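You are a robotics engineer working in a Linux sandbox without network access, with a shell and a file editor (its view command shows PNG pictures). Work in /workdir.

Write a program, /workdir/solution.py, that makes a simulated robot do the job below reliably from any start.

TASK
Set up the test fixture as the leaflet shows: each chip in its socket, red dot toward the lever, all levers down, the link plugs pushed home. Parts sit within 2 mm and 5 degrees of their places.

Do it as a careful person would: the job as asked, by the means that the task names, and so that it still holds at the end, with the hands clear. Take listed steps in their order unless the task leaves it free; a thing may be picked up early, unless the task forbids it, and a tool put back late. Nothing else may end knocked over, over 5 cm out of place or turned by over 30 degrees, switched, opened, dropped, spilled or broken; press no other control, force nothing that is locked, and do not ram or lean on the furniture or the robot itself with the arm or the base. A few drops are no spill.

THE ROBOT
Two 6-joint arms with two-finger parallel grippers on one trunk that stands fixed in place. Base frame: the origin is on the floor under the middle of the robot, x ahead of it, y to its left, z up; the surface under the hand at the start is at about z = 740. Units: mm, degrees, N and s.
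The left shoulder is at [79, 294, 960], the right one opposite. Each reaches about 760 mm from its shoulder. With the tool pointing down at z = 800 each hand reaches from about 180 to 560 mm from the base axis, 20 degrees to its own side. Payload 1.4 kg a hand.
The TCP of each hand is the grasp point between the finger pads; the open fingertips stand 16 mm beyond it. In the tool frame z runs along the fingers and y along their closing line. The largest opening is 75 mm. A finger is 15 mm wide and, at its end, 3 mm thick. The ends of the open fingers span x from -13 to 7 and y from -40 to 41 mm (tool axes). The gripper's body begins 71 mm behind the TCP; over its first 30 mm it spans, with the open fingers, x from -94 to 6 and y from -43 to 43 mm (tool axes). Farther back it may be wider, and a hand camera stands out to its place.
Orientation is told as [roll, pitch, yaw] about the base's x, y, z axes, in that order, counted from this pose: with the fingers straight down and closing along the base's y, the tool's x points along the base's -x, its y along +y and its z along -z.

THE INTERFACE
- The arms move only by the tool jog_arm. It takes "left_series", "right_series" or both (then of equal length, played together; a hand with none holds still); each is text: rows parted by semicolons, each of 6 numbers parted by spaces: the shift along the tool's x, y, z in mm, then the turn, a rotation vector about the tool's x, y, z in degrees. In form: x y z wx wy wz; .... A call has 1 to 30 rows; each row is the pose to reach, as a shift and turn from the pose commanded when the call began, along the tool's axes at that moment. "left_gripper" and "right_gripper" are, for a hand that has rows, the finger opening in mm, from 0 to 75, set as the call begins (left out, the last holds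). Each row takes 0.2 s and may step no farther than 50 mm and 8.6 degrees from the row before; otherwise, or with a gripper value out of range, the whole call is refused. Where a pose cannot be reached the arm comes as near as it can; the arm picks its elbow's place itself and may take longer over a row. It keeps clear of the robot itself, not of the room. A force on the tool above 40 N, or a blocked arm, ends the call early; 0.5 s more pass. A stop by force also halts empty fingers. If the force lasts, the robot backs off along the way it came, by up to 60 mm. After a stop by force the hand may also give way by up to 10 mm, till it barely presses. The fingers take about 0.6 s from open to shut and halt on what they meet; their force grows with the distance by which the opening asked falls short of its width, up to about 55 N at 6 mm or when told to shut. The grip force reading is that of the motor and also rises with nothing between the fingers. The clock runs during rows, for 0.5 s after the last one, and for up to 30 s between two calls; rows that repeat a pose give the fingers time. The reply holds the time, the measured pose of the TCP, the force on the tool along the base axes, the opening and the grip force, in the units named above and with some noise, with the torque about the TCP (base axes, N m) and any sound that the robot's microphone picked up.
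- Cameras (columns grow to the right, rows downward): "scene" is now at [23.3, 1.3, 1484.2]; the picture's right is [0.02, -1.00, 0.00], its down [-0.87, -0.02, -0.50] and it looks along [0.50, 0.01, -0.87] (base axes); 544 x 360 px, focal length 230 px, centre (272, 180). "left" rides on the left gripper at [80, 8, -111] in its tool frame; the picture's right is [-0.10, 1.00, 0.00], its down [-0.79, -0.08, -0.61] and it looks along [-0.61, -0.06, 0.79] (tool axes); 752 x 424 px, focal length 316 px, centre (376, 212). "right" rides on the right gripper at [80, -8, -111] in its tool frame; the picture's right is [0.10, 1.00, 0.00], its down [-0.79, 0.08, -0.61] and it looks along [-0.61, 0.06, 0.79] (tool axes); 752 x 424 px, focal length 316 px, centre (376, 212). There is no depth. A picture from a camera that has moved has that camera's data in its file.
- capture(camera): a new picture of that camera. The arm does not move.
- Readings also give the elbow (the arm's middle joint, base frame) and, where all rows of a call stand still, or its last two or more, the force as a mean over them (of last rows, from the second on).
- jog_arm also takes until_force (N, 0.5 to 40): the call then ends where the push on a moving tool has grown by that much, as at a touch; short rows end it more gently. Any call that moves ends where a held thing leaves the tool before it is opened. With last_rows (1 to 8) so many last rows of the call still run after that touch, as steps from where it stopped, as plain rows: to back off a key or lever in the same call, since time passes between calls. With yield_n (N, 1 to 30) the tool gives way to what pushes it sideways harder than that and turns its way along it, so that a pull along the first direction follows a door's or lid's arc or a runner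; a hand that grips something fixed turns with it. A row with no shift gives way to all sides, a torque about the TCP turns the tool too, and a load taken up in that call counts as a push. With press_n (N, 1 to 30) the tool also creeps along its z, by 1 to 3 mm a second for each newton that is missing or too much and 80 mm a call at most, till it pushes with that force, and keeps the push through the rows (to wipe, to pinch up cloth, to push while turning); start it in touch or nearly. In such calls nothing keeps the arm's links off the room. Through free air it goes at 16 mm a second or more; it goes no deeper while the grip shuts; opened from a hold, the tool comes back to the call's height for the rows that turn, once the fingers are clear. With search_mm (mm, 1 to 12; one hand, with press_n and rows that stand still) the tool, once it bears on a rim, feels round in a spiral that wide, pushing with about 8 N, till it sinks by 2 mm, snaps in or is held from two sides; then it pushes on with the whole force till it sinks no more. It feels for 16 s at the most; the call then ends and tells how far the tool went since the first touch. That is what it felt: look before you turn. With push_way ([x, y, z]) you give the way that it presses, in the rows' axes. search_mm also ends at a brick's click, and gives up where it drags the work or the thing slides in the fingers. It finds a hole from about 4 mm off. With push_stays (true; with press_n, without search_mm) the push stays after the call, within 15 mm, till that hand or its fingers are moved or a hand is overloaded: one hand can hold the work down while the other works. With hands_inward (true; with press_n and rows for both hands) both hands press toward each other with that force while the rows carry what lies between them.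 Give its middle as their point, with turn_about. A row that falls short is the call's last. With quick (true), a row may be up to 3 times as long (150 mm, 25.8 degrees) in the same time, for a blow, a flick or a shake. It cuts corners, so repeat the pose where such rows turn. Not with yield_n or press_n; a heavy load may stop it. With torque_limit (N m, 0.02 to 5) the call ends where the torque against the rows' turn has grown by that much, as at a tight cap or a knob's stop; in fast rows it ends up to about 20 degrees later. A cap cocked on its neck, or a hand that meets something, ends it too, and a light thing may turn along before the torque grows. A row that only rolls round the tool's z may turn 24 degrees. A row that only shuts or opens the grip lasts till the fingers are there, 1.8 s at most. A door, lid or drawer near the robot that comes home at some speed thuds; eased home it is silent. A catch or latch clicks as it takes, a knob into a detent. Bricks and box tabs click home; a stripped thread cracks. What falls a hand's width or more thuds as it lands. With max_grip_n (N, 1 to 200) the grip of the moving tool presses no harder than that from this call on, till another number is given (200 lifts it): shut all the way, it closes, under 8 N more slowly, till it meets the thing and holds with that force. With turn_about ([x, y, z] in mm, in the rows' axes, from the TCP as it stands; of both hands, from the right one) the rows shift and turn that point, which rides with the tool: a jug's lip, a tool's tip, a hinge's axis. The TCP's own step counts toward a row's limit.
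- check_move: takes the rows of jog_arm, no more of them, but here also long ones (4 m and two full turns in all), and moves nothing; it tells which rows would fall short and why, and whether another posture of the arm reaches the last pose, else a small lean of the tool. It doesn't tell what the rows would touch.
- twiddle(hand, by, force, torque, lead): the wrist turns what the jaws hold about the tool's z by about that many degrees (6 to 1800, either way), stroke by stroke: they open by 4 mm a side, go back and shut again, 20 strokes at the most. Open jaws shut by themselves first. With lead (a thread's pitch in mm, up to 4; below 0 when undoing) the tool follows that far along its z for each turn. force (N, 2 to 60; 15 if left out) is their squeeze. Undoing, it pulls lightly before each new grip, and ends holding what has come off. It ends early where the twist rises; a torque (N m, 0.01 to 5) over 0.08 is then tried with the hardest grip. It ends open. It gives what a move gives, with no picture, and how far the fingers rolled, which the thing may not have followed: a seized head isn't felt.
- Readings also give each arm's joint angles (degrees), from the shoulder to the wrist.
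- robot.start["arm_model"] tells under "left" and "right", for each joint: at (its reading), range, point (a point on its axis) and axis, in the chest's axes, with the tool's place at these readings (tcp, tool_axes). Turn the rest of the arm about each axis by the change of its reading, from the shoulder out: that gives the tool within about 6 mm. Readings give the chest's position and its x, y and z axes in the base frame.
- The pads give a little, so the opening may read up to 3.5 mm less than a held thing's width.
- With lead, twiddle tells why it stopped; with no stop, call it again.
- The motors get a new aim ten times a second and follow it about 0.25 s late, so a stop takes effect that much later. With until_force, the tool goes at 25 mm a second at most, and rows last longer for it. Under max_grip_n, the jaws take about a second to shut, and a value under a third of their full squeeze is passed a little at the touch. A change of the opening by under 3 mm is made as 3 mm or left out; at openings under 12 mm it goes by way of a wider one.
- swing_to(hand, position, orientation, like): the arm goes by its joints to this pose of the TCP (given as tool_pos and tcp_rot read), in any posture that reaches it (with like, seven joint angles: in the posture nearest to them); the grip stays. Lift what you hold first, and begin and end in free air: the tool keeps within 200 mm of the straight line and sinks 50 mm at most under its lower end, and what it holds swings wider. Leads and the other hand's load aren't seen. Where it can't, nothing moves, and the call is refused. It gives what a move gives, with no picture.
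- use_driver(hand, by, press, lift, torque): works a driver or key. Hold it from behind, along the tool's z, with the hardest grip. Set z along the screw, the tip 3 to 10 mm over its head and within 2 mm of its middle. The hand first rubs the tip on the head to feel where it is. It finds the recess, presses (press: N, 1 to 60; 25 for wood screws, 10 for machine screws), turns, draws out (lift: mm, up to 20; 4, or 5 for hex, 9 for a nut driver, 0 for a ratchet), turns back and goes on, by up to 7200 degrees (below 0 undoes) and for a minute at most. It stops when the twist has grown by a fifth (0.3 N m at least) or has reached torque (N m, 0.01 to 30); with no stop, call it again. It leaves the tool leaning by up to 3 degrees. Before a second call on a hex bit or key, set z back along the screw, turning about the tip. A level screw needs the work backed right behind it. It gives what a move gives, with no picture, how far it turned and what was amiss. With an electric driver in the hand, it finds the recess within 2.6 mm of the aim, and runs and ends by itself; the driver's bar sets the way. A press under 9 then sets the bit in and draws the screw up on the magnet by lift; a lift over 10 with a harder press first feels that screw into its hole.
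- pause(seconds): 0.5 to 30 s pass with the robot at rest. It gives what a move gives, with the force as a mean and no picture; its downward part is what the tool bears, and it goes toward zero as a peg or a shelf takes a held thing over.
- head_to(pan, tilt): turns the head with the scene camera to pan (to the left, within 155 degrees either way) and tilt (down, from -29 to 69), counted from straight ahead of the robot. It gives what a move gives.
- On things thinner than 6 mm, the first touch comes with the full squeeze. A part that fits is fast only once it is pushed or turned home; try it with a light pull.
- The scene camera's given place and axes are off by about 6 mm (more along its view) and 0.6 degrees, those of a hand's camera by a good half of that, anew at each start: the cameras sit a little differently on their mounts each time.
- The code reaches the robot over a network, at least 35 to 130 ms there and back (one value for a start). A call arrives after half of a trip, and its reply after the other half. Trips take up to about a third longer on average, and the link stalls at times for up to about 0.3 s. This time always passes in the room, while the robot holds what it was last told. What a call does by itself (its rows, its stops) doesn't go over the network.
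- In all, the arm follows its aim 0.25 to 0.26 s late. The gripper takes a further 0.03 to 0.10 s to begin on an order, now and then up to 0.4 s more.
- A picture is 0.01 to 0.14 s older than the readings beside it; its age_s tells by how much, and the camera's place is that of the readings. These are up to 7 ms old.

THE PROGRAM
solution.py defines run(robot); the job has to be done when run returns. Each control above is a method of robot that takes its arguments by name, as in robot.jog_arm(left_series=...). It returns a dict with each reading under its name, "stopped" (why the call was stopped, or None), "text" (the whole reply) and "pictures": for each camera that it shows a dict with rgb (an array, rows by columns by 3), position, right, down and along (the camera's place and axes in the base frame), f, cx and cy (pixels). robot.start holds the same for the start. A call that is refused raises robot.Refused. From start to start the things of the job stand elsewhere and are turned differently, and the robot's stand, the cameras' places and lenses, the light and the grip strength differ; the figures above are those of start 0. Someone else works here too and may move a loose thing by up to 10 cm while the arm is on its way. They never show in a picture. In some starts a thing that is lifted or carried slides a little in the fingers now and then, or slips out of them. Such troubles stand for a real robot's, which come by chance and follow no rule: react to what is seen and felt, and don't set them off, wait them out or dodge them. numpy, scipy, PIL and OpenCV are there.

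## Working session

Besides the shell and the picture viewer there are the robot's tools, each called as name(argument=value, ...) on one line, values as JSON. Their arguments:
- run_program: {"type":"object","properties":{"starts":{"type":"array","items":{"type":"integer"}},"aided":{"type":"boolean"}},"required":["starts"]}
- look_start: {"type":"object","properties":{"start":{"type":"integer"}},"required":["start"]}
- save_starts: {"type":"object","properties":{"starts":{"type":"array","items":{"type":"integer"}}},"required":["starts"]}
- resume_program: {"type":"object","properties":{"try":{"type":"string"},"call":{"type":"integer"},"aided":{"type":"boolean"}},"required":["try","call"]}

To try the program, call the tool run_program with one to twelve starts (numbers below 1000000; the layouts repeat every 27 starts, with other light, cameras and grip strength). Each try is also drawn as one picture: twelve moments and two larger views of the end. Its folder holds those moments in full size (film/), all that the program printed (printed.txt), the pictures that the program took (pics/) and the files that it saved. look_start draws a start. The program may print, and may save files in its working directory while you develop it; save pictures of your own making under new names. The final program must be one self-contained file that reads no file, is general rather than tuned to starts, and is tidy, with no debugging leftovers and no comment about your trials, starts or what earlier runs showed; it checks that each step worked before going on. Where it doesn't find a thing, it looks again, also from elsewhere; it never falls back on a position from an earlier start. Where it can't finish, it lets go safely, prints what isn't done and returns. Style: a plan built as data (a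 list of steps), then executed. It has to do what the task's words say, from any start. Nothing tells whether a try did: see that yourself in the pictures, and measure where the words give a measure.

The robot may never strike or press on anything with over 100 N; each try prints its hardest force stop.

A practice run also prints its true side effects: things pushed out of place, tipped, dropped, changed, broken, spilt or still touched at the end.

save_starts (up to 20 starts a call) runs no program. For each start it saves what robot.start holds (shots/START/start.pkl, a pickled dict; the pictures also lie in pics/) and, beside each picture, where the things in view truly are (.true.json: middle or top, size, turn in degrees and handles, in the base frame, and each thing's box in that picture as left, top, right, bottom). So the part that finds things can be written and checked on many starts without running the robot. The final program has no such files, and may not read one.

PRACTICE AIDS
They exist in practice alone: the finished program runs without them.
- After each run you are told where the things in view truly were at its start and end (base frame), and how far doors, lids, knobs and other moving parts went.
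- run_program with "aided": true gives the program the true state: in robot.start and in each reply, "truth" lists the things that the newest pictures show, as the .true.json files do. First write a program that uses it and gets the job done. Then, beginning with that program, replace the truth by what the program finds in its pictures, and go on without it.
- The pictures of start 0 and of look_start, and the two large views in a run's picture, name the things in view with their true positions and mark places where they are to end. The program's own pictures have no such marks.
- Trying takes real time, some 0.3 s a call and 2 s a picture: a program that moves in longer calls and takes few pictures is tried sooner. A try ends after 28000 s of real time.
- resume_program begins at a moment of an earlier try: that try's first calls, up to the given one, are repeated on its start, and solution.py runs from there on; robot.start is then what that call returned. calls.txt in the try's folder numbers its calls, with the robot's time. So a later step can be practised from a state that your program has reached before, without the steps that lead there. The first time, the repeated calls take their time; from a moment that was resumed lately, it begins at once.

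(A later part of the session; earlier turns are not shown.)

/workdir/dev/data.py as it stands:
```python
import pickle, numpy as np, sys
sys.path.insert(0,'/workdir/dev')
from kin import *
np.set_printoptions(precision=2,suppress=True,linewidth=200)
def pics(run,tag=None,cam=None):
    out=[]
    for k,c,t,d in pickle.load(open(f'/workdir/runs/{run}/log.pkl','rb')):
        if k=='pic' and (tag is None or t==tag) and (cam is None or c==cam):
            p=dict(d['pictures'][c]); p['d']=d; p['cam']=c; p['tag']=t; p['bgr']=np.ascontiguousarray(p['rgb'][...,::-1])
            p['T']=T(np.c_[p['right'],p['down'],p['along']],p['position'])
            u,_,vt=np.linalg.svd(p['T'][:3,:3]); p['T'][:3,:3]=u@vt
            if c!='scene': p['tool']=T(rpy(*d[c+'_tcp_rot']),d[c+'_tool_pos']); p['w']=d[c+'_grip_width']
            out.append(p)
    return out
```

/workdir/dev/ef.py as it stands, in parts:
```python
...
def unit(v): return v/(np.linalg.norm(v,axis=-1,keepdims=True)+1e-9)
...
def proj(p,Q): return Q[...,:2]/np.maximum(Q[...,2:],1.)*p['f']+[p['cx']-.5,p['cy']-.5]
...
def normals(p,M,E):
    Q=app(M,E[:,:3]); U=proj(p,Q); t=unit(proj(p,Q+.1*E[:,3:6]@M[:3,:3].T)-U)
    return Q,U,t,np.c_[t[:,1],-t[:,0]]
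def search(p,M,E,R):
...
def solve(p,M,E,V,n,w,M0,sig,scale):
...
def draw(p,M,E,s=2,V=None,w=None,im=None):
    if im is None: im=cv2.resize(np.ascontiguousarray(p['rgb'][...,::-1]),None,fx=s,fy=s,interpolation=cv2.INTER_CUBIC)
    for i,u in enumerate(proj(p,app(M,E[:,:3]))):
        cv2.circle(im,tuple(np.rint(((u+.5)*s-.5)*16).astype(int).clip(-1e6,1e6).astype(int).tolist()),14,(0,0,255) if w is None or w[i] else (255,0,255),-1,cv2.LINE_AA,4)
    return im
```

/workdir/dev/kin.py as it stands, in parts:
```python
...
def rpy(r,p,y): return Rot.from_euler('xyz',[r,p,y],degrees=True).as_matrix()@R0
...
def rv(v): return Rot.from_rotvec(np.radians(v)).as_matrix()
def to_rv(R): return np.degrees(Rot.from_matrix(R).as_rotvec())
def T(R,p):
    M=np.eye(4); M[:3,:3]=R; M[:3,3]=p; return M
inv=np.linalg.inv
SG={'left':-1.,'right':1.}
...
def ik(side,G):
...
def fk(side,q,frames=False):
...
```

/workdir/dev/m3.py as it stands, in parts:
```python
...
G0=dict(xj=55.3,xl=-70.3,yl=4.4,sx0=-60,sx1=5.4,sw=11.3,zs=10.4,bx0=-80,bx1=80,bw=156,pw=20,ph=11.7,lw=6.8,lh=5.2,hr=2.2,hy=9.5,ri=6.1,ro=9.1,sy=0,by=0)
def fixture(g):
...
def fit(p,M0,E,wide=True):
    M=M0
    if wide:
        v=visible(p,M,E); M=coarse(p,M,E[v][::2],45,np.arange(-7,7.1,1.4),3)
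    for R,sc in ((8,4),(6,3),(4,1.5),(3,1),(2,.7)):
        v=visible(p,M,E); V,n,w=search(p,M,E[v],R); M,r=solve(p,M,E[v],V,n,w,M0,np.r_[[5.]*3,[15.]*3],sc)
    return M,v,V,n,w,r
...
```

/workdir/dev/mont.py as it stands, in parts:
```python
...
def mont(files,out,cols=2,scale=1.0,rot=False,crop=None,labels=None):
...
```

View /workdir/v/a.png

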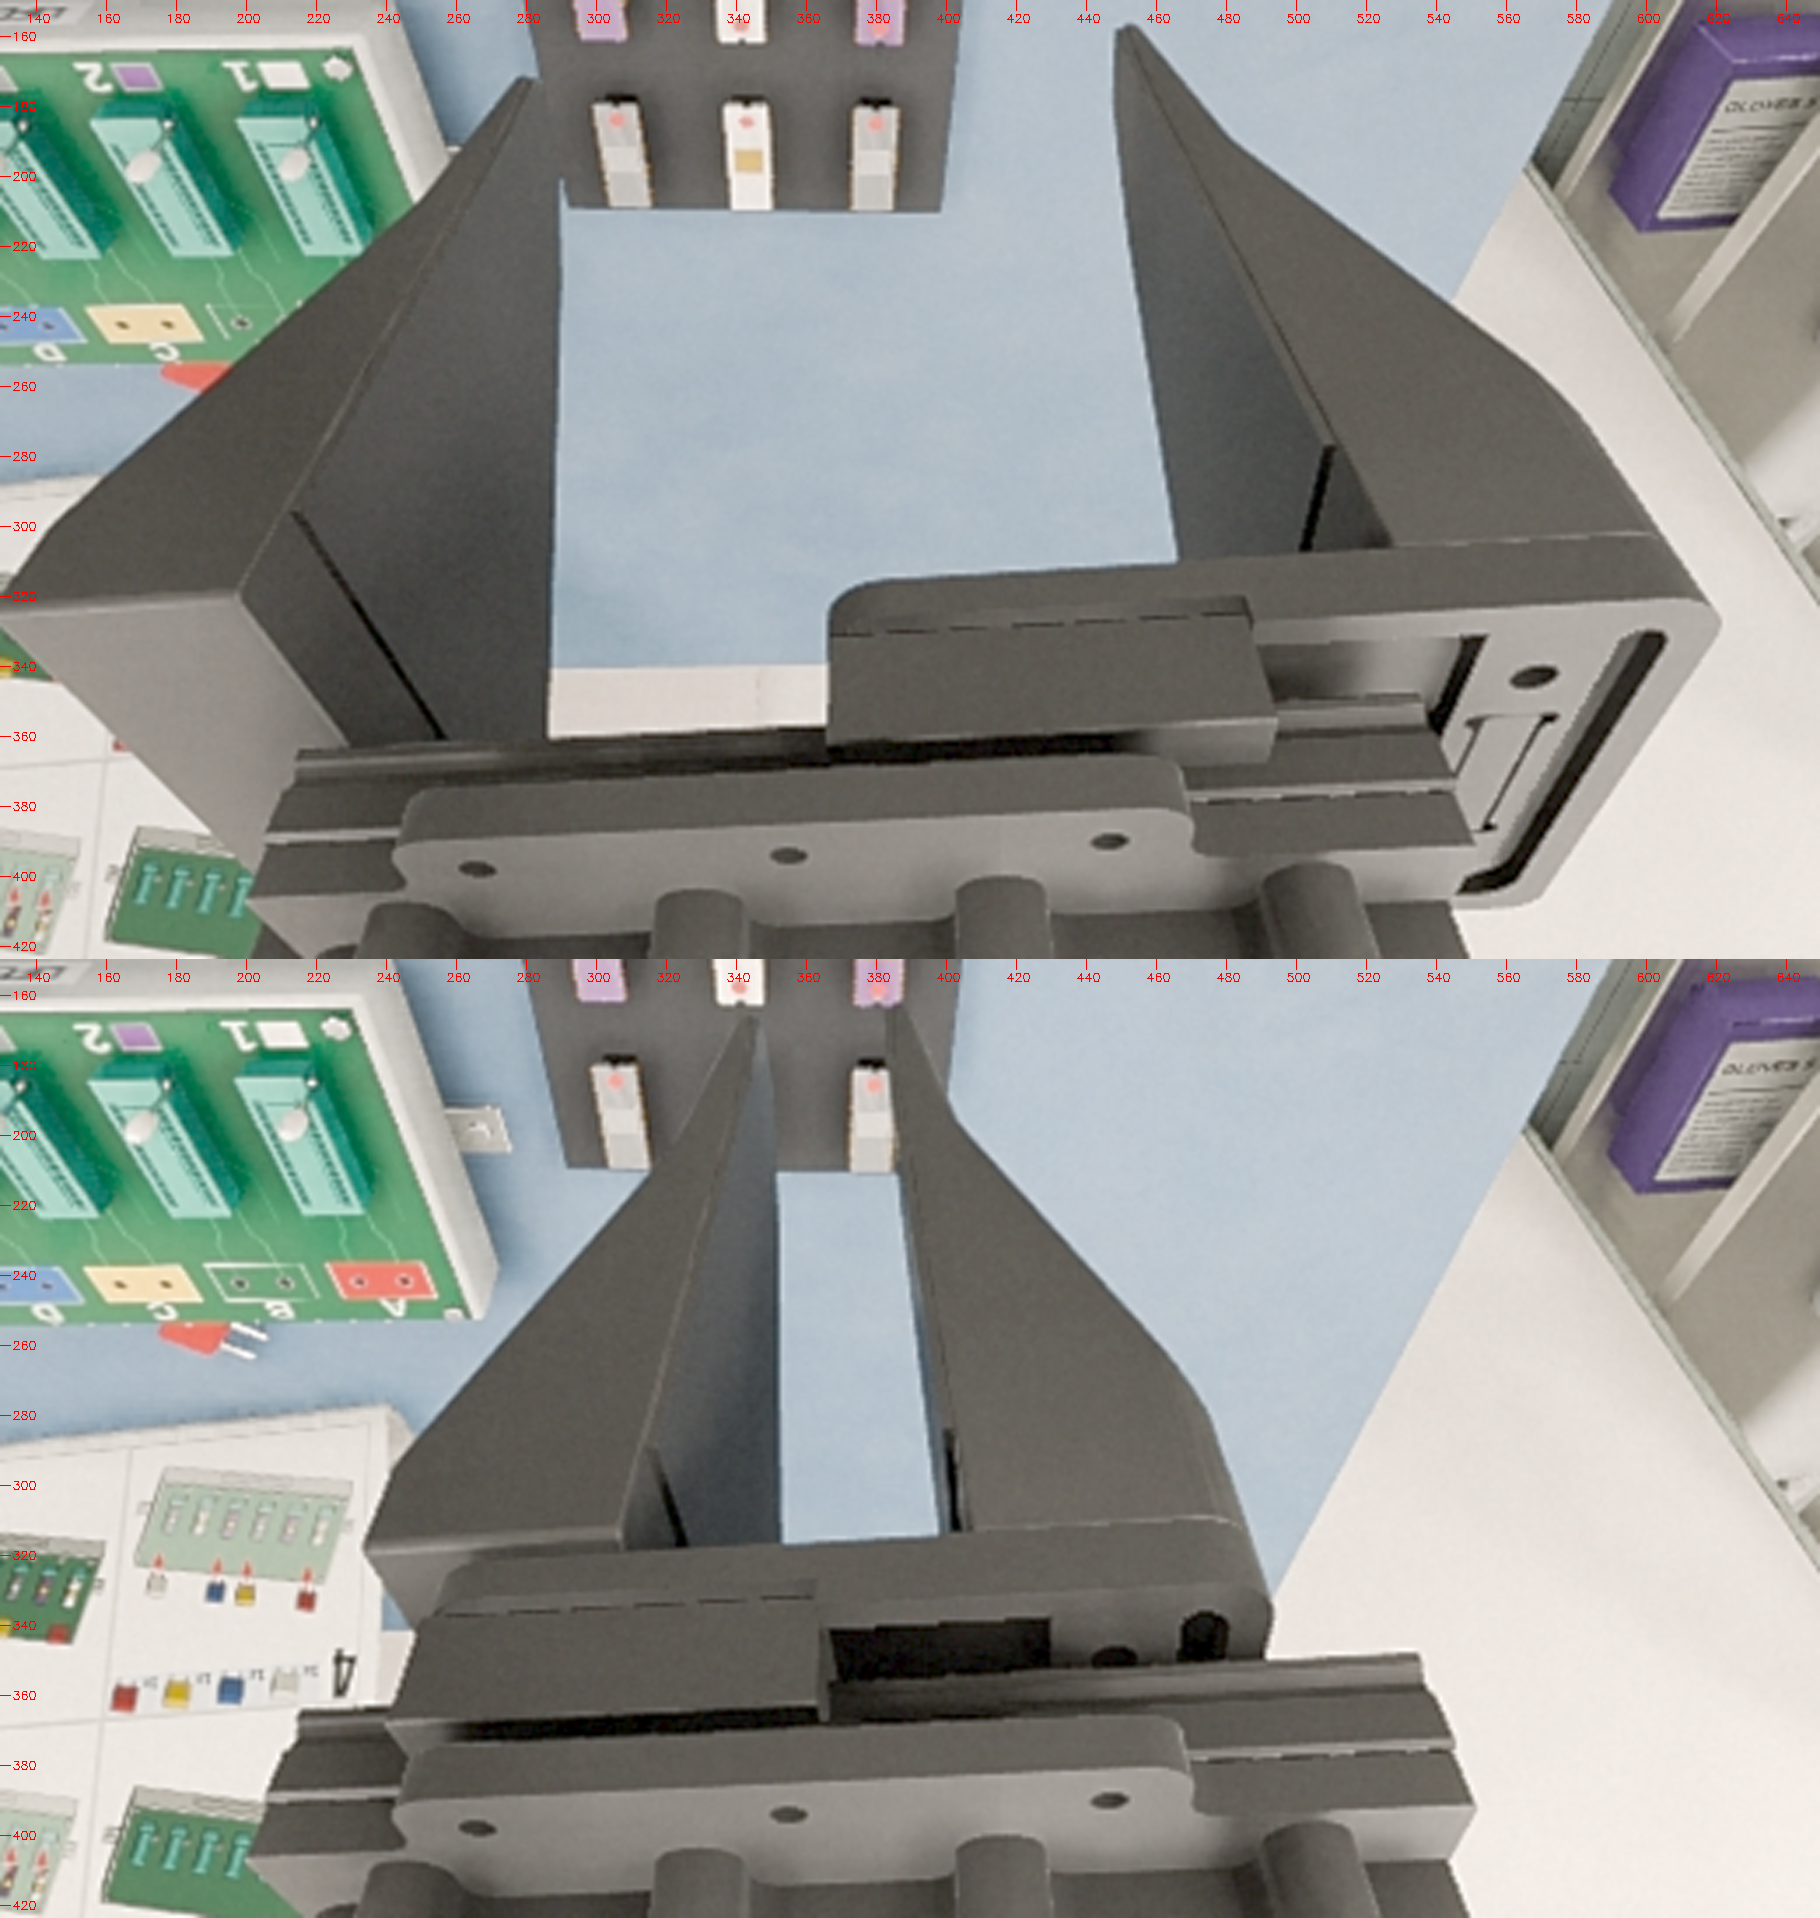

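```bash
cd /workdir; cat >> dev/data.py <<'E'
def wrap(d,c):
    p=dict(d['pictures'][c]); p['d']=d; p['cam']=c; p['bgr']=np.ascontiguousarray(p['rgb'][...,::-1])
    p['T']=T(np.c_[p['right'],p['down'],p['along']],p['position'])
    u,_,vt=np.linalg.svd(p['T'][:3,:3]); p['T'][:3,:3]=u@vt
    if c!='scene': p['tool']=T(rpy(*d[c+'_tcp_rot']),d[c+'_tool_pos']); p['w']=d[c+'_grip_width']
    return p
def shot(s,c): return wrap(pickle.load(open(f'/workdir/shots/{s}/start.pkl','rb')),c)
E
cat > dev/m5.py <<'E'
import sys; sys.path.insert(0,'dev')
from data import *; from mont import *; from ef import *
G=pics('006_start28','grip','left'); p=G[0]; C=inv(p['tool'])@p['T']
def tri(a,b,s):
    A=[];B=[]
    for (X,Y),w in ((a,75),((b[0],b[1]-959),16)):
        d=unit(C[:3,:3]@np.array([(X/3.5+130-376)/316,(Y/3.5+150-212)/316,1])); o=C[:3,3]-[0,s*w/2,0]
        N=np.eye(3)-np.outer(d,d); A.append(N); B.append(N@o)
    return np.linalg.lstsq(np.vstack(A),np.hstack(B))[0]
for a,b,s in [((1117,28),(890,1005),1),((1135,25),(900,1003),1),((1228,135),(958,1120),1),((1540,375),(1175,1362),1),((1585,425),(1210,1415),1),((1655,535),(1240,1520),1),((1113,100),(888,1075),1),((828,632),(432,1615),1),((1328,445),(948,1430),1),((518,78),(748,1017),-1),((415,205),(672,1140),-1),((50,525),(393,1470),-1),((240,597),(622,1525),-1)]: print(s,tri(a,b,s))
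for X,Y,y in [(1113,100,37.5),(1125,230,37.5),(1177,560,37.5),(560,180,-37.5),(548,738,-37.5)]:
    d=C[:3,:3]@np.array([(X/3.5+130-376)/316,(Y/3.5+150-212)/316,1]); print(C[:3,3]+d*(y+3.5-C[1,3])/d[1])
Cs=np.array([[inv(q['tool'])@q['T'] for q in (shot(s,c) for s in range(27))] for c in ('left','right')])
for c in Cs: print(c[:,:3,3].mean(0),c[:,:3,3].std(0),np.array([to_rv(m[:3,:3]) for m in c]).mean(0),np.array([to_rv(m[:3,:3]) for m in c]).std(0))
E
python3 dev/m5.py
```

```text
1 [ 9.6  -4.02 18.8 ]
1 [12.05 -2.62 14.71]
1 [10.18  3.06 -8.77]
1 [ 10.02  18.65 -46.07]
1 [  8.33  20.63 -50.29]
1 [  8.44  20.35 -60.52]
1 [ 1.65 -5.02 14.24]
1 [  8.61 -39.62 -64.86]
1 [ 11.    -0.6  -52.62]
-1 [13.54 -5.65 11.91]
-1 [ 10.97 -12.73 -10.17]
-1 [ 11.04 -29.82 -52.99]
-1 [ 11.92  -9.22 -60.89]
[-25.58  41.    56.45]
[-42.4   41.    40.86]
[-67.82  41.    -8.21]
[ 10.96 -34.    -7.86]
[-23.3  -34.   -54.82]
[  80.27    7.82 -109.65] [0.53 0.48 0.37] [-28.47 -31.37  91.76] [0.06 0.06 0.06]
[  80.5    -8.   -110.73] [0.61 0.35 0.36] [-30.59 -27.72  81.1 ] [0.07 0.06 0.05]
```

```bash
cd /workdir; cat > dev/m6.py <<'E'
import sys; sys.path.insert(0,'dev')
from data import *; from mont import *; from ef import *
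from scipy.optimize import least_squares
G=pics('006_start28','grip','left'); p=G[0]; C=inv(p['tool'])@p['T']; C[:3,3]+=[-4,4.7,0]
def back(X,Y,ax,val,y0=37.5):
    d=C[:3,:3]@np.array([(X/3.5+130-376)/316,(Y/3.5+150-212)/316,1]); o=C[:3,3]-[0,y0,0]; return o+d*(val-o[ax])/d[ax]
A=[back(1135,25,0,6),back(1228,135,0,6),back(1390,255,0,6),back(1540,375,0,6)]
B=[back(1177,560,0,-40),back(1148,390,0,-30),back(1125,230,0,-18),back(1113,100,0,-7),back(1117,28,0,3)]
Rk=[back(880,582,0,5),back(1170,562,0,5)]
print(np.array(B+A+Rk))
X0=np.array(B+A+Rk)
def seg(a,b,n,trim=.12):
    t=np.linspace(trim,1-trim,n)[:,None] if n>1 else np.array([[.5]]); return np.c_[a+(b-a)*t,np.tile(np.r_[unit(b-a),unit(-np.ones(3)),0],(n,1))]
NS=[8,8,8,6,3,8,8,8]
def model(X,w):
    E=[]
    for s in (1,-1):
        Y=(X[:9]+[0,w/2,0])*[1,s,1]
        for i,n in enumerate(NS):
            a,b=(Y[i],Y[i+1]) if s<0 else (Y[i+1],Y[i])
            E.append(seg(a,b,n,.3 if i==4 else .12))
    if w>70: E.append(seg(X[10]+[0,w/2,0],X[9]+[0,w/2,0],12))
    return np.vstack(E)
def coarse3(p,M,E):
    img=cv2.GaussianBlur(np.log(p['rgb'].astype(np.float32).mean(2)+20),(0,0),2.5); gx,gy=cv2.Sobel(img,-1,1,0),cv2.Sobel(img,-1,0,1)
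    s=np.arange(-10,10.1,1.25); S=np.stack(np.meshgrid(s,s,s),-1).reshape(-1,3)
    Q,U,t,n=normals(p,M,E); I=np.clip(np.rint(proj(p,Q[:,None]+S)),0,[751,423]).astype(int)
    sc=np.clip(-(gx[I[...,1],I[...,0]]*n[:,:1]+gy[I[...,1],I[...,0]]*n[:,1:]),-1,1).mean(0)
    return T(np.eye(3),S[sc.argmax()])@M
sets=[[shot(s,c)] for s in list(range(2,28))+[0,52,1000] for c in ('left','right')]+[pics(r,'grip',c)[:4] for r in ('006_start1','006_start28') for c in ('left','right')]
M0=[inv(S[0]['T'])@S[0]['tool'] for S in sets]; X=X0.copy()
Ms=[coarse3(S[0],M,model(X,75)) for S,M in zip(sets,M0)]
for it,R in enumerate((6,5,4,3,2,2,2,2)):
    H=np.eye(X.size)/10**2; b=(X-X0).ravel()/10**2; back_=[]; rs=[]
    for i,S in enumerate(sets):
        M=Ms[i]; D=M@inv(M0[i]); sig=np.r_[[.3]*3,[3.]*3]; A_=np.diag(1/sig**2); bp=np.r_[to_rv(D[:3,:3]),D[:3,3]]/sig**2; B_=0
        for p in S:
            E=model(X,p['w']); V,n,w=search(p,M,E,R); Q=app(M,E[:,:3]); r=((proj(p,Q)-V)*n).sum(1)
            dE=np.array([(model(X+1e-4*e.reshape(-1,3),p['w'])[:,:3]-E[:,:3])/1e-4 for e in np.eye(X.size)]) if 'dE' not in p else p['dE']; p['dE']=dE
            gq=np.c_[n,-(n*Q[:,:2]).sum(1)/Q[:,2]]*p['f']/Q[:,2:]
            Jp=np.c_[np.radians(np.cross(Q,gq)),gq]; Jg=np.einsum('nc,knc->nk',gq@M[:3,:3],dE)
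            W=w/(1+(r/(R/3))**2)**2/.7**2; A_=A_+Jp.T@(Jp*W[:,None]); B_=B_+Jp.T@(Jg*W[:,None]); bp=bp+Jp.T@(W*r)
            H+=Jg.T@(Jg*W[:,None]); b+=Jg.T@(W*r); rs.append(r[(w>0)&(abs(r)<1.5)])
        H-=B_.T@np.linalg.solve(A_,B_); b-=B_.T@np.linalg.solve(A_,bp); back_.append((A_,B_,bp))
    d=-np.linalg.solve(H,b); X=X+d.reshape(-1,3)
    for i,(A_,B_,bp) in enumerate(back_):
        u=-np.linalg.solve(A_,bp+B_@d); Ms[i]=T(rv(u[:3]),u[3:])@Ms[i]
    print(np.concatenate(rs).std().round(3),np.mean([len(r) for r in rs]))
print(X)
err=np.array([np.r_[to_rv((inv(M)@m0)[:3,:3]),inv(M)[:3,3]-inv(m0)[:3,3]] for M,m0 in zip(Ms,M0)])
print(err.mean(0),err.std(0),abs(err).max(0)); print(err[-4:])
pickle.dump((X,Ms[-4:]),open('dev/grip.pkl','wb'))
mont([draw(p,Ms[i],model(X,p['w']),2.5)[350:900,450:1500] for i,p in ((0,sets[0][0]),(3,sets[3][0]),(-1,sets[-1][3]),(-2,sets[-2][2]))],'v/a.png',2,.9)
E
time python3 dev/m6.py
```

```text
[[-40.     1.04 -29.93]
 [-30.     0.67 -11.61]
 [-18.     0.49   6.17]
 [ -7.     1.1   21.2 ]
 [  3.     1.6   23.29]
 [  6.     2.87  18.27]
 [  6.     7.94  -8.07]
 [  6.    17.34 -29.75]
 [  6.    23.44 -45.82]
 [  5.   -31.07 -61.1 ]
 [  5.    -9.63 -60.77]]
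0.775 92.43243243243244
0.319 114.10810810810811
0.243 114.56756756756756
0.21 114.82432432432432
0.202 115.06756756756756
0.202 115.16216216216216
0.204 115.13513513513513
0.2 115.0945945945946
[[-43.47   1.9  -26.79]
 [-28.33   0.89  -9.8 ]
 [-17.98   0.18   1.57]
 [ -5.29   0.12  15.36]
 [  5.01   0.18  15.59]
 [  5.98   2.54  15.39]
 [  5.85   7.48 -11.72]
 [  6.01  14.59 -29.02]
 [  5.96  21.96 -46.45]
 [  6.33 -31.1  -63.83]
 [  6.52  -9.67 -63.97]]
[ 0.02  0.   -0.01 -0.01  0.44  0.04] [0.18 0.21 0.18 3.03 2.16 3.8 ] [0.36 0.52 0.43 7.92 4.95 9.25]
[[ 0.25  0.03 -0.25  1.75 -2.26 -1.43]
 [ 0.22  0.21 -0.18 -0.39  2.64 -0.5 ]
 [-0.24 -0.08 -0.15 -5.21  4.05 -1.12]
 [-0.04 -0.09 -0.21 -1.62 -2.5   1.27]]
real	0m5.036s
user	0m4.755s
sys	0m0.480s
```

View /workdir/v/a.png

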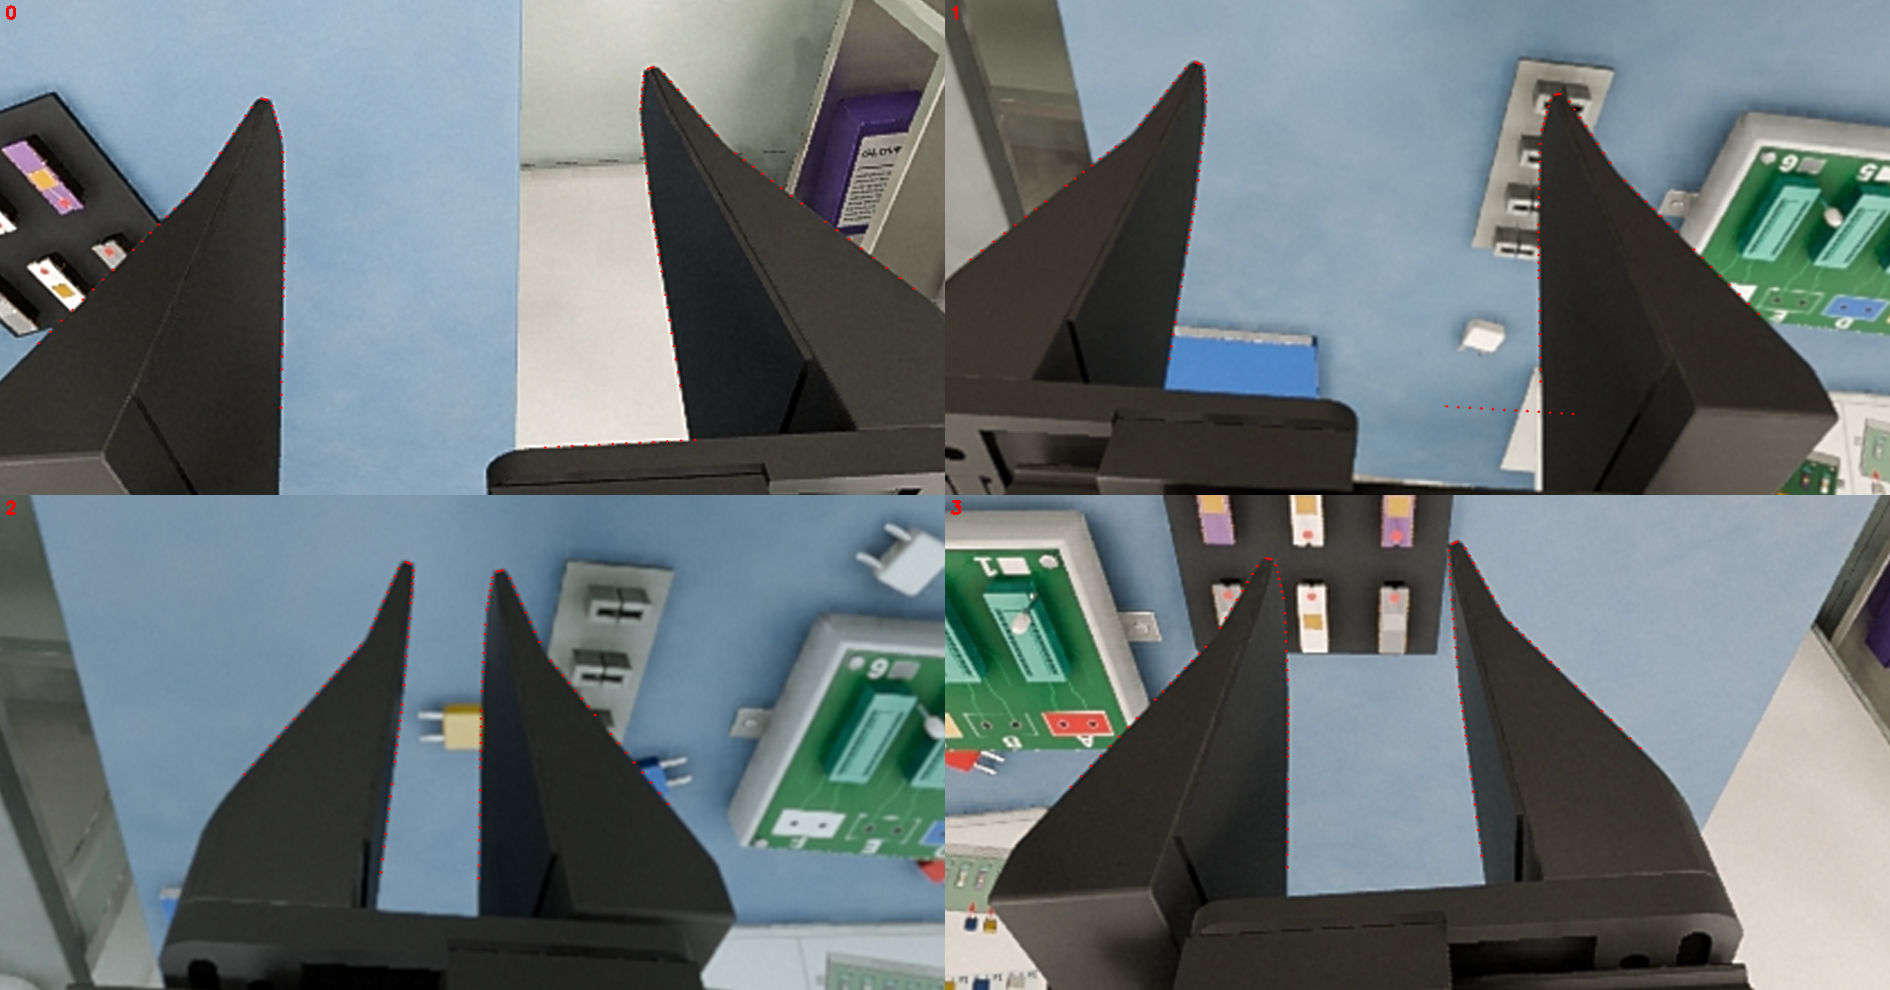

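```bash
cd /workdir
cat > dev/m7.py <<'E'
import sys; sys.path.insert(0,'dev')
from m3 import *
G0.update({'xj': 55.45, 'xl': -70.65, 'yl': 4.5, 'sx0': -60.7, 'sx1': 5.1, 'sw': 11.5, 'zs': 10.95, 'bx0':-81,'bx1': 81, 'bw': 155.8, 'pw': 20.4, 'ph': 11.6, 'lw': 7, 'lh': 5.4, 'hr': 2.1, 'hy': 9.5, 'ri': 6.03, 'ro': 9.23})
E=fixture(G0)
fits=[f for f in pickle.load(open('dev/fits.pkl','rb')) if (f[6]>0).mean()>.8]
X,Mm=pickle.load(open('dev/grip.pkl','rb')); mounts=dict(zip([(r,c) for r in ('006_start1','006_start28') for c in ('left','right')],Mm))
rows=[]
for run,p,M,*_ in fits:
    M=fit(p,M@T(np.eye(3),[1,0,0]),E,False)[0]
    rows.append((run,p['cam'],p['tag'],ik(p['cam'],p['tool'])[0],inv(M)@mounts[run,p['cam']],p['tool']))
pickle.dump(rows,open('dev/rows.pkl','wb'))
E
python3 dev/m7.py; cat > dev/m8.py <<'E'
import sys; sys.path.insert(0,'dev')
from data import *
from scipy.optimize import least_squares
rows=pickle.load(open('dev/rows.pkl','rb'))
def torques(side,q):
    M,F=fk(side,q,True); s=SG[side]
    com=[(F[1]@[0,0,132,1])[:3],(F[2]@[-50,0,120,1])[:3],(F[3]@[0,0,50,1])[:3],(F[4]@[0,0,10,1])[:3],(F[5]@[0,0,70,1])[:3]]; m=[1.47,.98,.47,.4,.7]
    ax=[s*F[0][:3,2],F[1][:3,1],F[2][:3,1],F[3][:3,1],s*F[4][:3,0],s*F[5][:3,2]]
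    return np.array([sum(ax[j]@np.cross(com[k]-F[j][:3,3],[0,0,-9.81e-3*m[k]]) for k in range(max(j-1,0),5)) for j in range(6)])
if __name__=='__main__':
  FIX=T(np.eye(3),[510,30,773.6])
  for run in ('006_start1','006_start28'):
   for side in ('left','right'):
    print(run,side)
    for r in rows:
        if r[:2]==(run,side) and (r[2]=='fix' or run=='006_start28'):
            print(r[2],r[3].round(1),ik(side,FIX@r[4])[0]-r[3],torques(side,r[3])[1:5],(FIX@r[4])[:3,3]-r[5][:3,3])
E
python3 dev/m8.py
```

```text
006_start1 left
fix [25.1 34.8 76.2 69.1 89.6 24.9] [ 0.43 -4.54  6.73 -6.98 -0.2   5.36] [ 9.95  5.1  -0.    0.  ] [-0.44 -7.65 -0.57]
fix [26.3 45.5 62.7 67.3 90.   7.1] [ 0.51 -4.85  8.25 -8.05  0.04  5.43] [11.31  5.24  0.12 -0.  ] [-1.28 -8.16 -0.7 ]
fix [23.6 51.9 60.6 59.5 93.5 22.8] [ 0.39 -4.44  8.15 -8.13 -0.19  5.09] [12.    5.3   0.21 -0.03] [ 0.94 -8.36 -0.09]
fix [30.3 48.2 67.8 47.4 99.4 28.2] [ 0.57 -4.53  7.84 -7.63  0.18  5.34] [11.82  5.48  0.44 -0.08] [-1.95 -8.    4.12]
fix [ 35.7  52.2  58.8  50.1 102.3  33.4] [ 0.73 -4.42  8.18 -8.02  0.13  5.35] [12.33  5.6   0.5  -0.1 ] [ -1.89 -10.49   3.48]
fix [17.5 44.6 79.6 27.7 99.  15.4] [ 0.24 -4.27  7.07 -7.2  -0.08  4.9 ] [11.56  5.59  0.72 -0.07] [-2.03 -5.63  8.44]
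fix [ 28.7  49.3  70.8  28.4 105.3  23.9] [ 0.46 -4.52  7.87 -7.65  0.09  5.02] [12.22  5.77  0.8  -0.12] [-3.66 -6.53  8.91]
fix [15.9 44.2 71.9 64.3 90.2 75.3] [ 0.37 -5.15  8.38 -8.24  0.01  5.03] [10.97  5.03 -0.01 -0.  ] [ 2.19 -4.4   1.99]
fix [ 29.   46.1  64.1  63.   78.1 -15.5] [ 0.58 -4.82  8.18 -8.23  0.36  5.39] [11.42  5.29  0.18  0.11] [-2.56 -7.07  0.87]
fix [ 37.4  25.9 103.2  32.2  95.5  16.3] [ 1.07 -3.21  4.5  -5.63  0.45  5.8 ] [ 8.92  5.21  0.5  -0.05] [ -3.43 -10.49   4.68]
006_start1 right
fix [32.  42.5 63.8 73.3 89.5 31.6] [-0.28  2.8  -4.14  3.92  2.09  0.96] [10.88  5.14  0.01  0.  ] [ 3.22 -6.79 -2.01]
fix [31.6 45.4 62.6 62.3 91.7 11.5] [ 0.09  2.88 -4.2   4.31  2.08  1.08] [11.43  5.38  0.26 -0.02] [-0.28 -5.44 -3.44]
fix [24.9 51.3 59.8 59.8 93.6 24. ] [ 0.18  3.08 -5.    4.75  1.86  1.06] [11.99  5.35  0.25 -0.03] [-0.67 -3.81 -2.74]
fix [31.3 49.8 65.4 48.8 99.7 29.3] [-0.24  2.8  -4.01  4.21  1.78  0.8 ] [11.98  5.48  0.42 -0.08] [ 0.57 -7.57 -5.77]
fix [ 36.5  54.4  54.9  52.1 102.5  34.1] [-0.3   3.   -4.59  4.42  1.82  0.73] [12.52  5.6   0.49 -0.11] [ 1.69 -8.15 -5.88]
fix [ 24.3  50.6  68.7  33.8 102.2  21.7] [ 0.2   2.65 -4.    4.21  1.57  0.81] [12.26  5.68  0.7  -0.1 ] [-1.41 -3.   -6.66]
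fix [ 34.4  59.   52.3  38.  108.2  28.8] [-0.26  3.22 -5.18  4.69  1.63  0.68] [13.17  5.88  0.78 -0.14] [ 1.5  -7.3  -7.54]
fix [ 31.   56.4  52.7  71.4  90.5 -58.6] [ 0.12  3.36 -5.31  4.57  2.26  1.22] [12.19  5.1  -0.01 -0.  ] [ 0.31 -5.76 -1.5 ]
fix [ 31.2  50.8  57.6  65.4  78.5 -14.3] [-0.16  3.02 -4.5   4.57  2.48  1.01] [11.88  5.28  0.17  0.1 ] [ 0.39 -8.77 -4.  ]
006_start28 left
fix [24.9 35.  76.5 69.1 89.3 24.8] [ 0.49 -4.49  6.74 -7.02 -0.18  5.38] [ 9.97  5.08 -0.02  0.01] [-0.62 -7.95 -1.04]
fix [26.5 45.4 62.8 67.3 90.2  7. ] [ 0.53 -4.74  8.09 -8.01 -0.02  5.5 ] [11.3   5.24  0.12 -0.  ] [-1.08 -8.66 -0.91]
fix [17.  52.9 56.5 70.  90.3 16.3] [ 0.53 -4.47  8.36 -8.53 -0.13  4.95] [11.92  5.13  0.01 -0.  ] [ 2.73 -9.31 -3.38]
fix [23.7 51.8 61.  59.2 93.5 23. ] [ 0.4  -4.36  8.02 -8.07 -0.1   5.14] [11.99  5.3   0.21 -0.03] [ 1.13 -8.29 -0.16]
fix [30.6 47.8 68.4 47.3 99.5 28.8] [ 0.62 -4.53  7.87 -7.72  0.16  5.33] [11.78  5.47  0.44 -0.08] [-2.13 -8.41  3.97]
fix [ 35.6  52.1  59.3  50.  102.2  33.4] [ 0.79 -4.37  8.14 -7.93  0.2   5.36] [12.3   5.59  0.49 -0.1 ] [ -2.35 -10.5    3.08]
fix [17.9 45.1 78.5 28.6 99.5 16.1] [ 0.32 -4.42  7.36 -7.44  0.06  4.88] [11.63  5.6   0.72 -0.08] [-2.19 -5.81  8.5 ]
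fix [ 29.   49.2  70.9  28.6 105.5  24.1] [ 0.47 -4.53  7.85 -7.64  0.16  5.01] [12.2   5.76  0.8  -0.12] [-3.53 -6.42  9.11]
fix [ 23.9  47.5  69.4  63.9  90.6 -65.9] [ 0.76 -4.89  8.31 -8.16  0.13  5.63] [11.28  5.01 -0.02 -0.01] [-5.96 -5.39  0.21]
fix [16.  44.3 71.7 64.5 90.  75.6] [ 0.41 -5.19  8.49 -8.3  -0.02  5.11] [10.97  5.03 -0.01 -0.  ] [ 1.91 -4.76  1.86]
fix [ 29.1  46.   64.2  63.2  78.3 -15.4] [ 0.62 -4.77  8.2  -8.25  0.42  5.57] [11.41  5.28  0.17  0.11] [-2.86 -7.21  0.27]
fix [ 37.3  26.  103.4  32.   95.4  16.2] [ 1.1  -3.18  4.41 -5.56  0.51  5.84] [ 8.92  5.19  0.49 -0.05] [ -3.3  -10.68   4.88]
small [24.4 44.3 71.5 50.2 96.1 23.3] [ 0.65 -4.8   7.93 -7.73  0.08  5.18] [11.36  5.42  0.38 -0.05] [-2.24 -8.5   3.87]
small [24.4 44.3 71.5 50.1 96.1 23.3] [ 0.64 -4.8   7.91 -7.75  0.08  5.14] [11.36  5.42  0.38 -0.05] [-2.04 -8.48  4.  ]
small [24.2 44.3 71.5 50.2 96.1 23.2] [ 0.65 -4.81  7.96 -7.78  0.11  5.23] [11.37  5.42  0.38 -0.05] [-2.11 -8.53  3.84]
small [24.1 44.3 71.5 50.1 96.1 23.2] [ 0.64 -4.8   7.91 -7.73  0.1   5.23] [11.36  5.42  0.38 -0.05] [-2.01 -8.51  4.03]
small [24.1 44.3 71.5 50.1 96.1 23.2] [ 0.62 -4.83  7.96 -7.77  0.11  5.22] [11.37  5.42  0.38 -0.05] [-1.99 -8.31  4.05]
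small [24.1 44.3 71.5 50.1 96.1 23.3] [ 0.58 -4.78  7.9  -7.76  0.09  5.18] [11.36  5.42  0.38 -0.05] [-1.71 -8.11  3.94]
small [24.2 44.6 71.1 50.2 96.  23.2] [ 0.49 -4.81  7.96 -7.77  0.17  5.26] [11.4   5.43  0.38 -0.05] [-1.42 -7.21  3.92]
small [24.3 44.9 70.6 50.5 96.  23.5] [ 0.38 -4.85  8.06 -7.82  0.13  5.15] [11.43  5.43  0.38 -0.05] [-1.16 -6.34  3.88]
small [24.3 45.2 70.2 50.6 96.  23.4] [ 0.4  -4.9   8.14 -7.85  0.15  5.18] [11.46  5.43  0.38 -0.05] [-1.35 -6.46  3.99]
small [24.3 45.5 69.4 51.  96.  23.4] [ 0.45 -4.93  8.27 -7.97  0.13  5.23] [11.51  5.44  0.38 -0.05] [-1.52 -6.97  3.74]
small [24.2 45.8 68.9 51.1 96.1 23.4] [ 0.48 -4.95  8.28 -7.94  0.08  5.19] [11.54  5.44  0.38 -0.05] [-1.66 -7.32  3.96]
small [24.3 45.8 68.9 51.1 96.1 23.4] [ 0.42 -4.93  8.24 -7.91  0.08  5.24] [11.54  5.44  0.38 -0.05] [-1.42 -6.86  3.95]
small [24.3 45.7 69.  51.1 96.1 23.5] [ 0.38 -4.85  8.12 -7.87  0.07  5.22] [11.53  5.44  0.38 -0.05] [-1.02 -6.69  3.83]
small [24.4 45.7 69.3 51.  96.1 23.5] [ 0.36 -4.8   8.05 -7.84  0.05  5.18] [11.52  5.43  0.37 -0.05] [-0.88 -6.6   3.68]
small [24.3 45.6 69.8 50.9 96.  23.4] [ 0.4  -4.78  8.02 -7.81  0.12  5.25] [11.5   5.42  0.36 -0.05] [-1.02 -6.76  3.63]
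small [24.4 45.6 70.3 50.3 96.1 23.4] [ 0.34 -4.75  7.94 -7.8   0.04  5.22] [11.49  5.42  0.37 -0.05] [-0.77 -6.6   3.78]
small [24.4 45.6 70.8 49.7 96.1 23.4] [ 0.37 -4.71  7.85 -7.71  0.1   5.24] [11.49  5.41  0.37 -0.05] [-0.88 -6.6   3.92]
small [24.4 45.6 70.8 49.7 96.1 23.4] [ 0.36 -4.69  7.84 -7.71  0.08  5.23] [11.49  5.41  0.37 -0.05] [-0.87 -6.53  3.8 ]
small [24.3 45.7 70.6 50.  96.1 23.5] [ 0.43 -4.81  8.07 -7.87  0.06  5.18] [11.49  5.41  0.37 -0.05] [-1.32 -6.98  3.72]
006_start28 right
fix [31.8 42.3 64.3 73.3 89.5 31.5] [-0.26  2.76 -4.04  3.91  2.06  0.9 ] [10.85  5.13  0.    0.  ] [ 2.79 -6.77 -2.04]
fix [31.5 44.9 63.2 62.1 91.5 11.6] [ 0.12  2.76 -4.03  4.18  2.09  0.97] [11.39  5.38  0.26 -0.01] [-0.33 -5.36 -3.28]
fix [25.1 51.3 59.8 59.7 93.8 23.9] [ 0.16  3.08 -4.91  4.56  1.93  1.08] [11.99  5.35  0.25 -0.03] [-0.12 -3.94 -3.11]
fix [31.4 49.4 66.5 48.3 99.6 29.5] [-0.24  2.82 -4.01  4.2   1.74  0.72] [11.93  5.47  0.42 -0.08] [ 0.65 -7.43 -5.86]
fix [ 36.6  54.1  55.5  52.  102.5  34.3] [-0.33  3.15 -4.73  4.51  1.8   0.69] [12.49  5.6   0.49 -0.11] [ 1.91 -8.36 -6.44]
fix [ 24.4  50.6  68.4  34.3 102.2  21.7] [ 0.15  2.7  -4.02  4.19  1.72  1.  ] [12.25  5.68  0.69 -0.1 ] [-1.06 -3.67 -6.87]
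fix [ 34.6  59.5  51.4  38.6 108.6  29.3] [-0.2   3.36 -5.36  4.86  1.66  0.63] [13.21  5.88  0.77 -0.14] [ 0.92 -7.13 -8.08]
fix [ 31.   55.7  53.7  71.   90.5 -58.9] [ 0.04  3.43 -5.48  4.69  2.15  1.13] [12.13  5.11 -0.01 -0.  ] [ 0.71 -5.93 -1.38]
fix [ 31.2  50.3  58.6  64.9  78.2 -14.2] [-0.18  2.79 -4.11  4.27  2.35  0.86] [11.83  5.28  0.17  0.11] [ 0.42 -8.56 -3.83]
```

```bash
cd /workdir; cat > dev/m9.py <<'E'
import sys; sys.path.insert(0,'dev')
from m8 import *
FIX=T(np.eye(3),[510,30,773.6])
for side in ('left','right'):
    R=[r for r in rows if r[1]==side and r[2]=='fix']; tq=[torques(side,r[3]) for r in R]
    for name,sig in [('offs',np.r_[[5]*6,[1e-4]*6,[1e-4]*6,[1e-4]*6]),('offs+tool',np.r_[[5]*6,[5]*6,[1e-4]*6,[1e-4]*6]),('offs+sag',np.r_[[5]*6,[1e-4]*6,[1e-4]*6,[1e-4,.3,.5,1,1,1e-4]]),('offs+base',np.r_[[5]*6,[1e-4]*6,[3,3,3,10,10,10],[1e-4]*6]),('tool+base',np.r_[[1e-4]*6,[5]*6,[3,3,3,10,10,10],[1e-4]*6]),('all',np.r_[[5]*6,[5]*6,[3,3,3,10,10,10],[1e-4,.3,.5,1,1,1e-4]])]:
        def res(u):
            x=u*sig; out=[]
            for r,t in zip(R,tq):
                M=T(np.eye(3),[500,0,780])@T(rv(x[12:15]),x[15:18])@T(np.eye(3),[-500,0,-780])@fk(side,r[3]+x[:6]+x[18:]*t)@T(rv(x[6:9]),x[9:12]); Tr=FIX@r[4]
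                out.append(np.r_[to_rv(M[:3,:3]@Tr[:3,:3].T)/.1,(M[:3,3]-Tr[:3,3])/.5])
            return np.r_[np.ravel(out),u]
        s=least_squares(res,np.zeros(24)); e=s.fun[:-24].reshape(-1,6)*[.1,.1,.1,.5,.5,.5]; x=s.x*sig
        print(side,name,'rms',np.sqrt((e**2).mean(0)),'\n     q',x[:6],'tool',x[6:12],'base',x[12:18],'sag',x[18:])
E
python3 dev/m9.py
```

```text
left offs rms [0.19 0.24 0.15 1.87 2.39 2.38] 
     q [ 0.52 -4.2   7.1  -7.35  0.04  5.23] tool [-0. -0. -0.  0.  0. -0.] base [ 0. -0.  0. -0.  0.  0.] sag [0. 0. 0. 0. 0. 0.]
left offs+tool rms [0.2  0.25 0.15 1.88 2.41 2.15] 
     q [ 0.46 -3.74  6.67 -7.28 -0.04  3.14] tool [-0.02 -0.14 -2.05  0.8  -1.42 -1.88] base [ 0. -0.  0. -0.  0. -0.] sag [-0.  0.  0.  0.  0.  0.]
left offs+sag rms [0.23 0.25 0.15 1.47 2.13 1.11] 
     q [ 0.53 -7.15  5.44 -7.4   0.07  5.25] tool [-0.  0.  0. -0. -0.  0.] base [ 0. -0.  0. -0. -0. -0.] sag [-0.    0.25  0.34 -0.15  0.16  0.  ]
left offs+base rms [0.1  0.19 0.14 0.93 1.11 0.75] 
     q [ 0.38  0.7   1.64 -6.32 -0.47  4.59] tool [ 0.  0. -0.  0.  0. -0.] base [  0.04  -0.7    0.64 -12.21   6.89  13.29] sag [0. 0. 0. 0. 0. 0.]
left tool+base rms [0.36 0.41 0.13 0.9  1.56 3.04] 
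     q [ 0. -0. -0. -0.  0.  0.] tool [ 0.47 -0.26 -4.53 -3.43 -3.71 -9.52] base [-1.69 -3.79  0.33  4.   -6.78 -2.57] sag [ 0.  0. -0.  0.  0.  0.]
left all rms [0.08 0.12 0.13 0.77 0.95 0.73] 
     q [ 0.4  -1.91  2.29 -5.35 -0.34  2.66] tool [ 0.09  0.13 -1.87 -0.66 -1.03 -0.75] base [ 0.04 -0.75  0.74 -9.98  5.31  4.06] sag [ 0.    0.13 -0.11  0.33  1.5   0.  ]
right offs rms [0.2  0.19 0.18 1.24 1.71 0.61] 
     q [-0.06  2.91 -4.37  4.3   1.97  0.92] tool [-0.  0.  0. -0. -0. -0.] base [-0.  0.  0.  0.  0.  0.] sag [-0. -0.  0.  0.  0.  0.]
right offs+tool rms [0.15 0.14 0.2  1.14 1.67 0.59] 
     q [-0.    2.65 -3.66  3.57  2.03  0.41] tool [ 0.02  0.34  0.53 -0.14 -0.16 -1.03] base [-0. -0.  0.  0.  0. -0.] sag [-0.  0.  0.  0.  0.  0.]
right offs+sag rms [0.12 0.12 0.16 1.2  1.64 0.51] 
     q [-0.07  4.21 -5.48  4.25  2.06  0.92] tool [-0.  0.  0. -0. -0.  0.] base [-0. -0.  0.  0.  0.  0.] sag [ 0.   -0.11  0.2   0.25  2.68  0.  ]
right offs+base rms [0.14 0.21 0.12 0.65 1.16 0.58] 
     q [-0.27  1.7   1.93  0.89  1.53  1.62] tool [ 0.  0.  0. -0. -0. -0.] base [ 0.34 -1.62  0.84 12.3   7.54 18.99] sag [-0.  0.  0.  0.  0.  0.]
right tool+base rms [0.21 0.27 0.17 1.24 1.99 1.13] 
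     q [0. 0. 0. 0. 0. 0.] tool [ 0.5   0.33  1.67  0.3   0.56 -0.73] base [ -2.75   1.3    0.43  -0.97 -10.26  -7.91] sag [-0.  0.  0.  0. -0.  0.]
right all rms [0.1  0.1  0.12 0.6  0.88 0.61] 
     q [-0.48 -1.76  2.46  2.15  1.31  1.12] tool [ 0.12  0.16  0.34 -1.26  1.02 -3.83] base [ 0.24 -1.82  0.86 15.59  9.51  2.66] sag [-0.    0.13 -0.01  0.2   1.31  0.  ]
```

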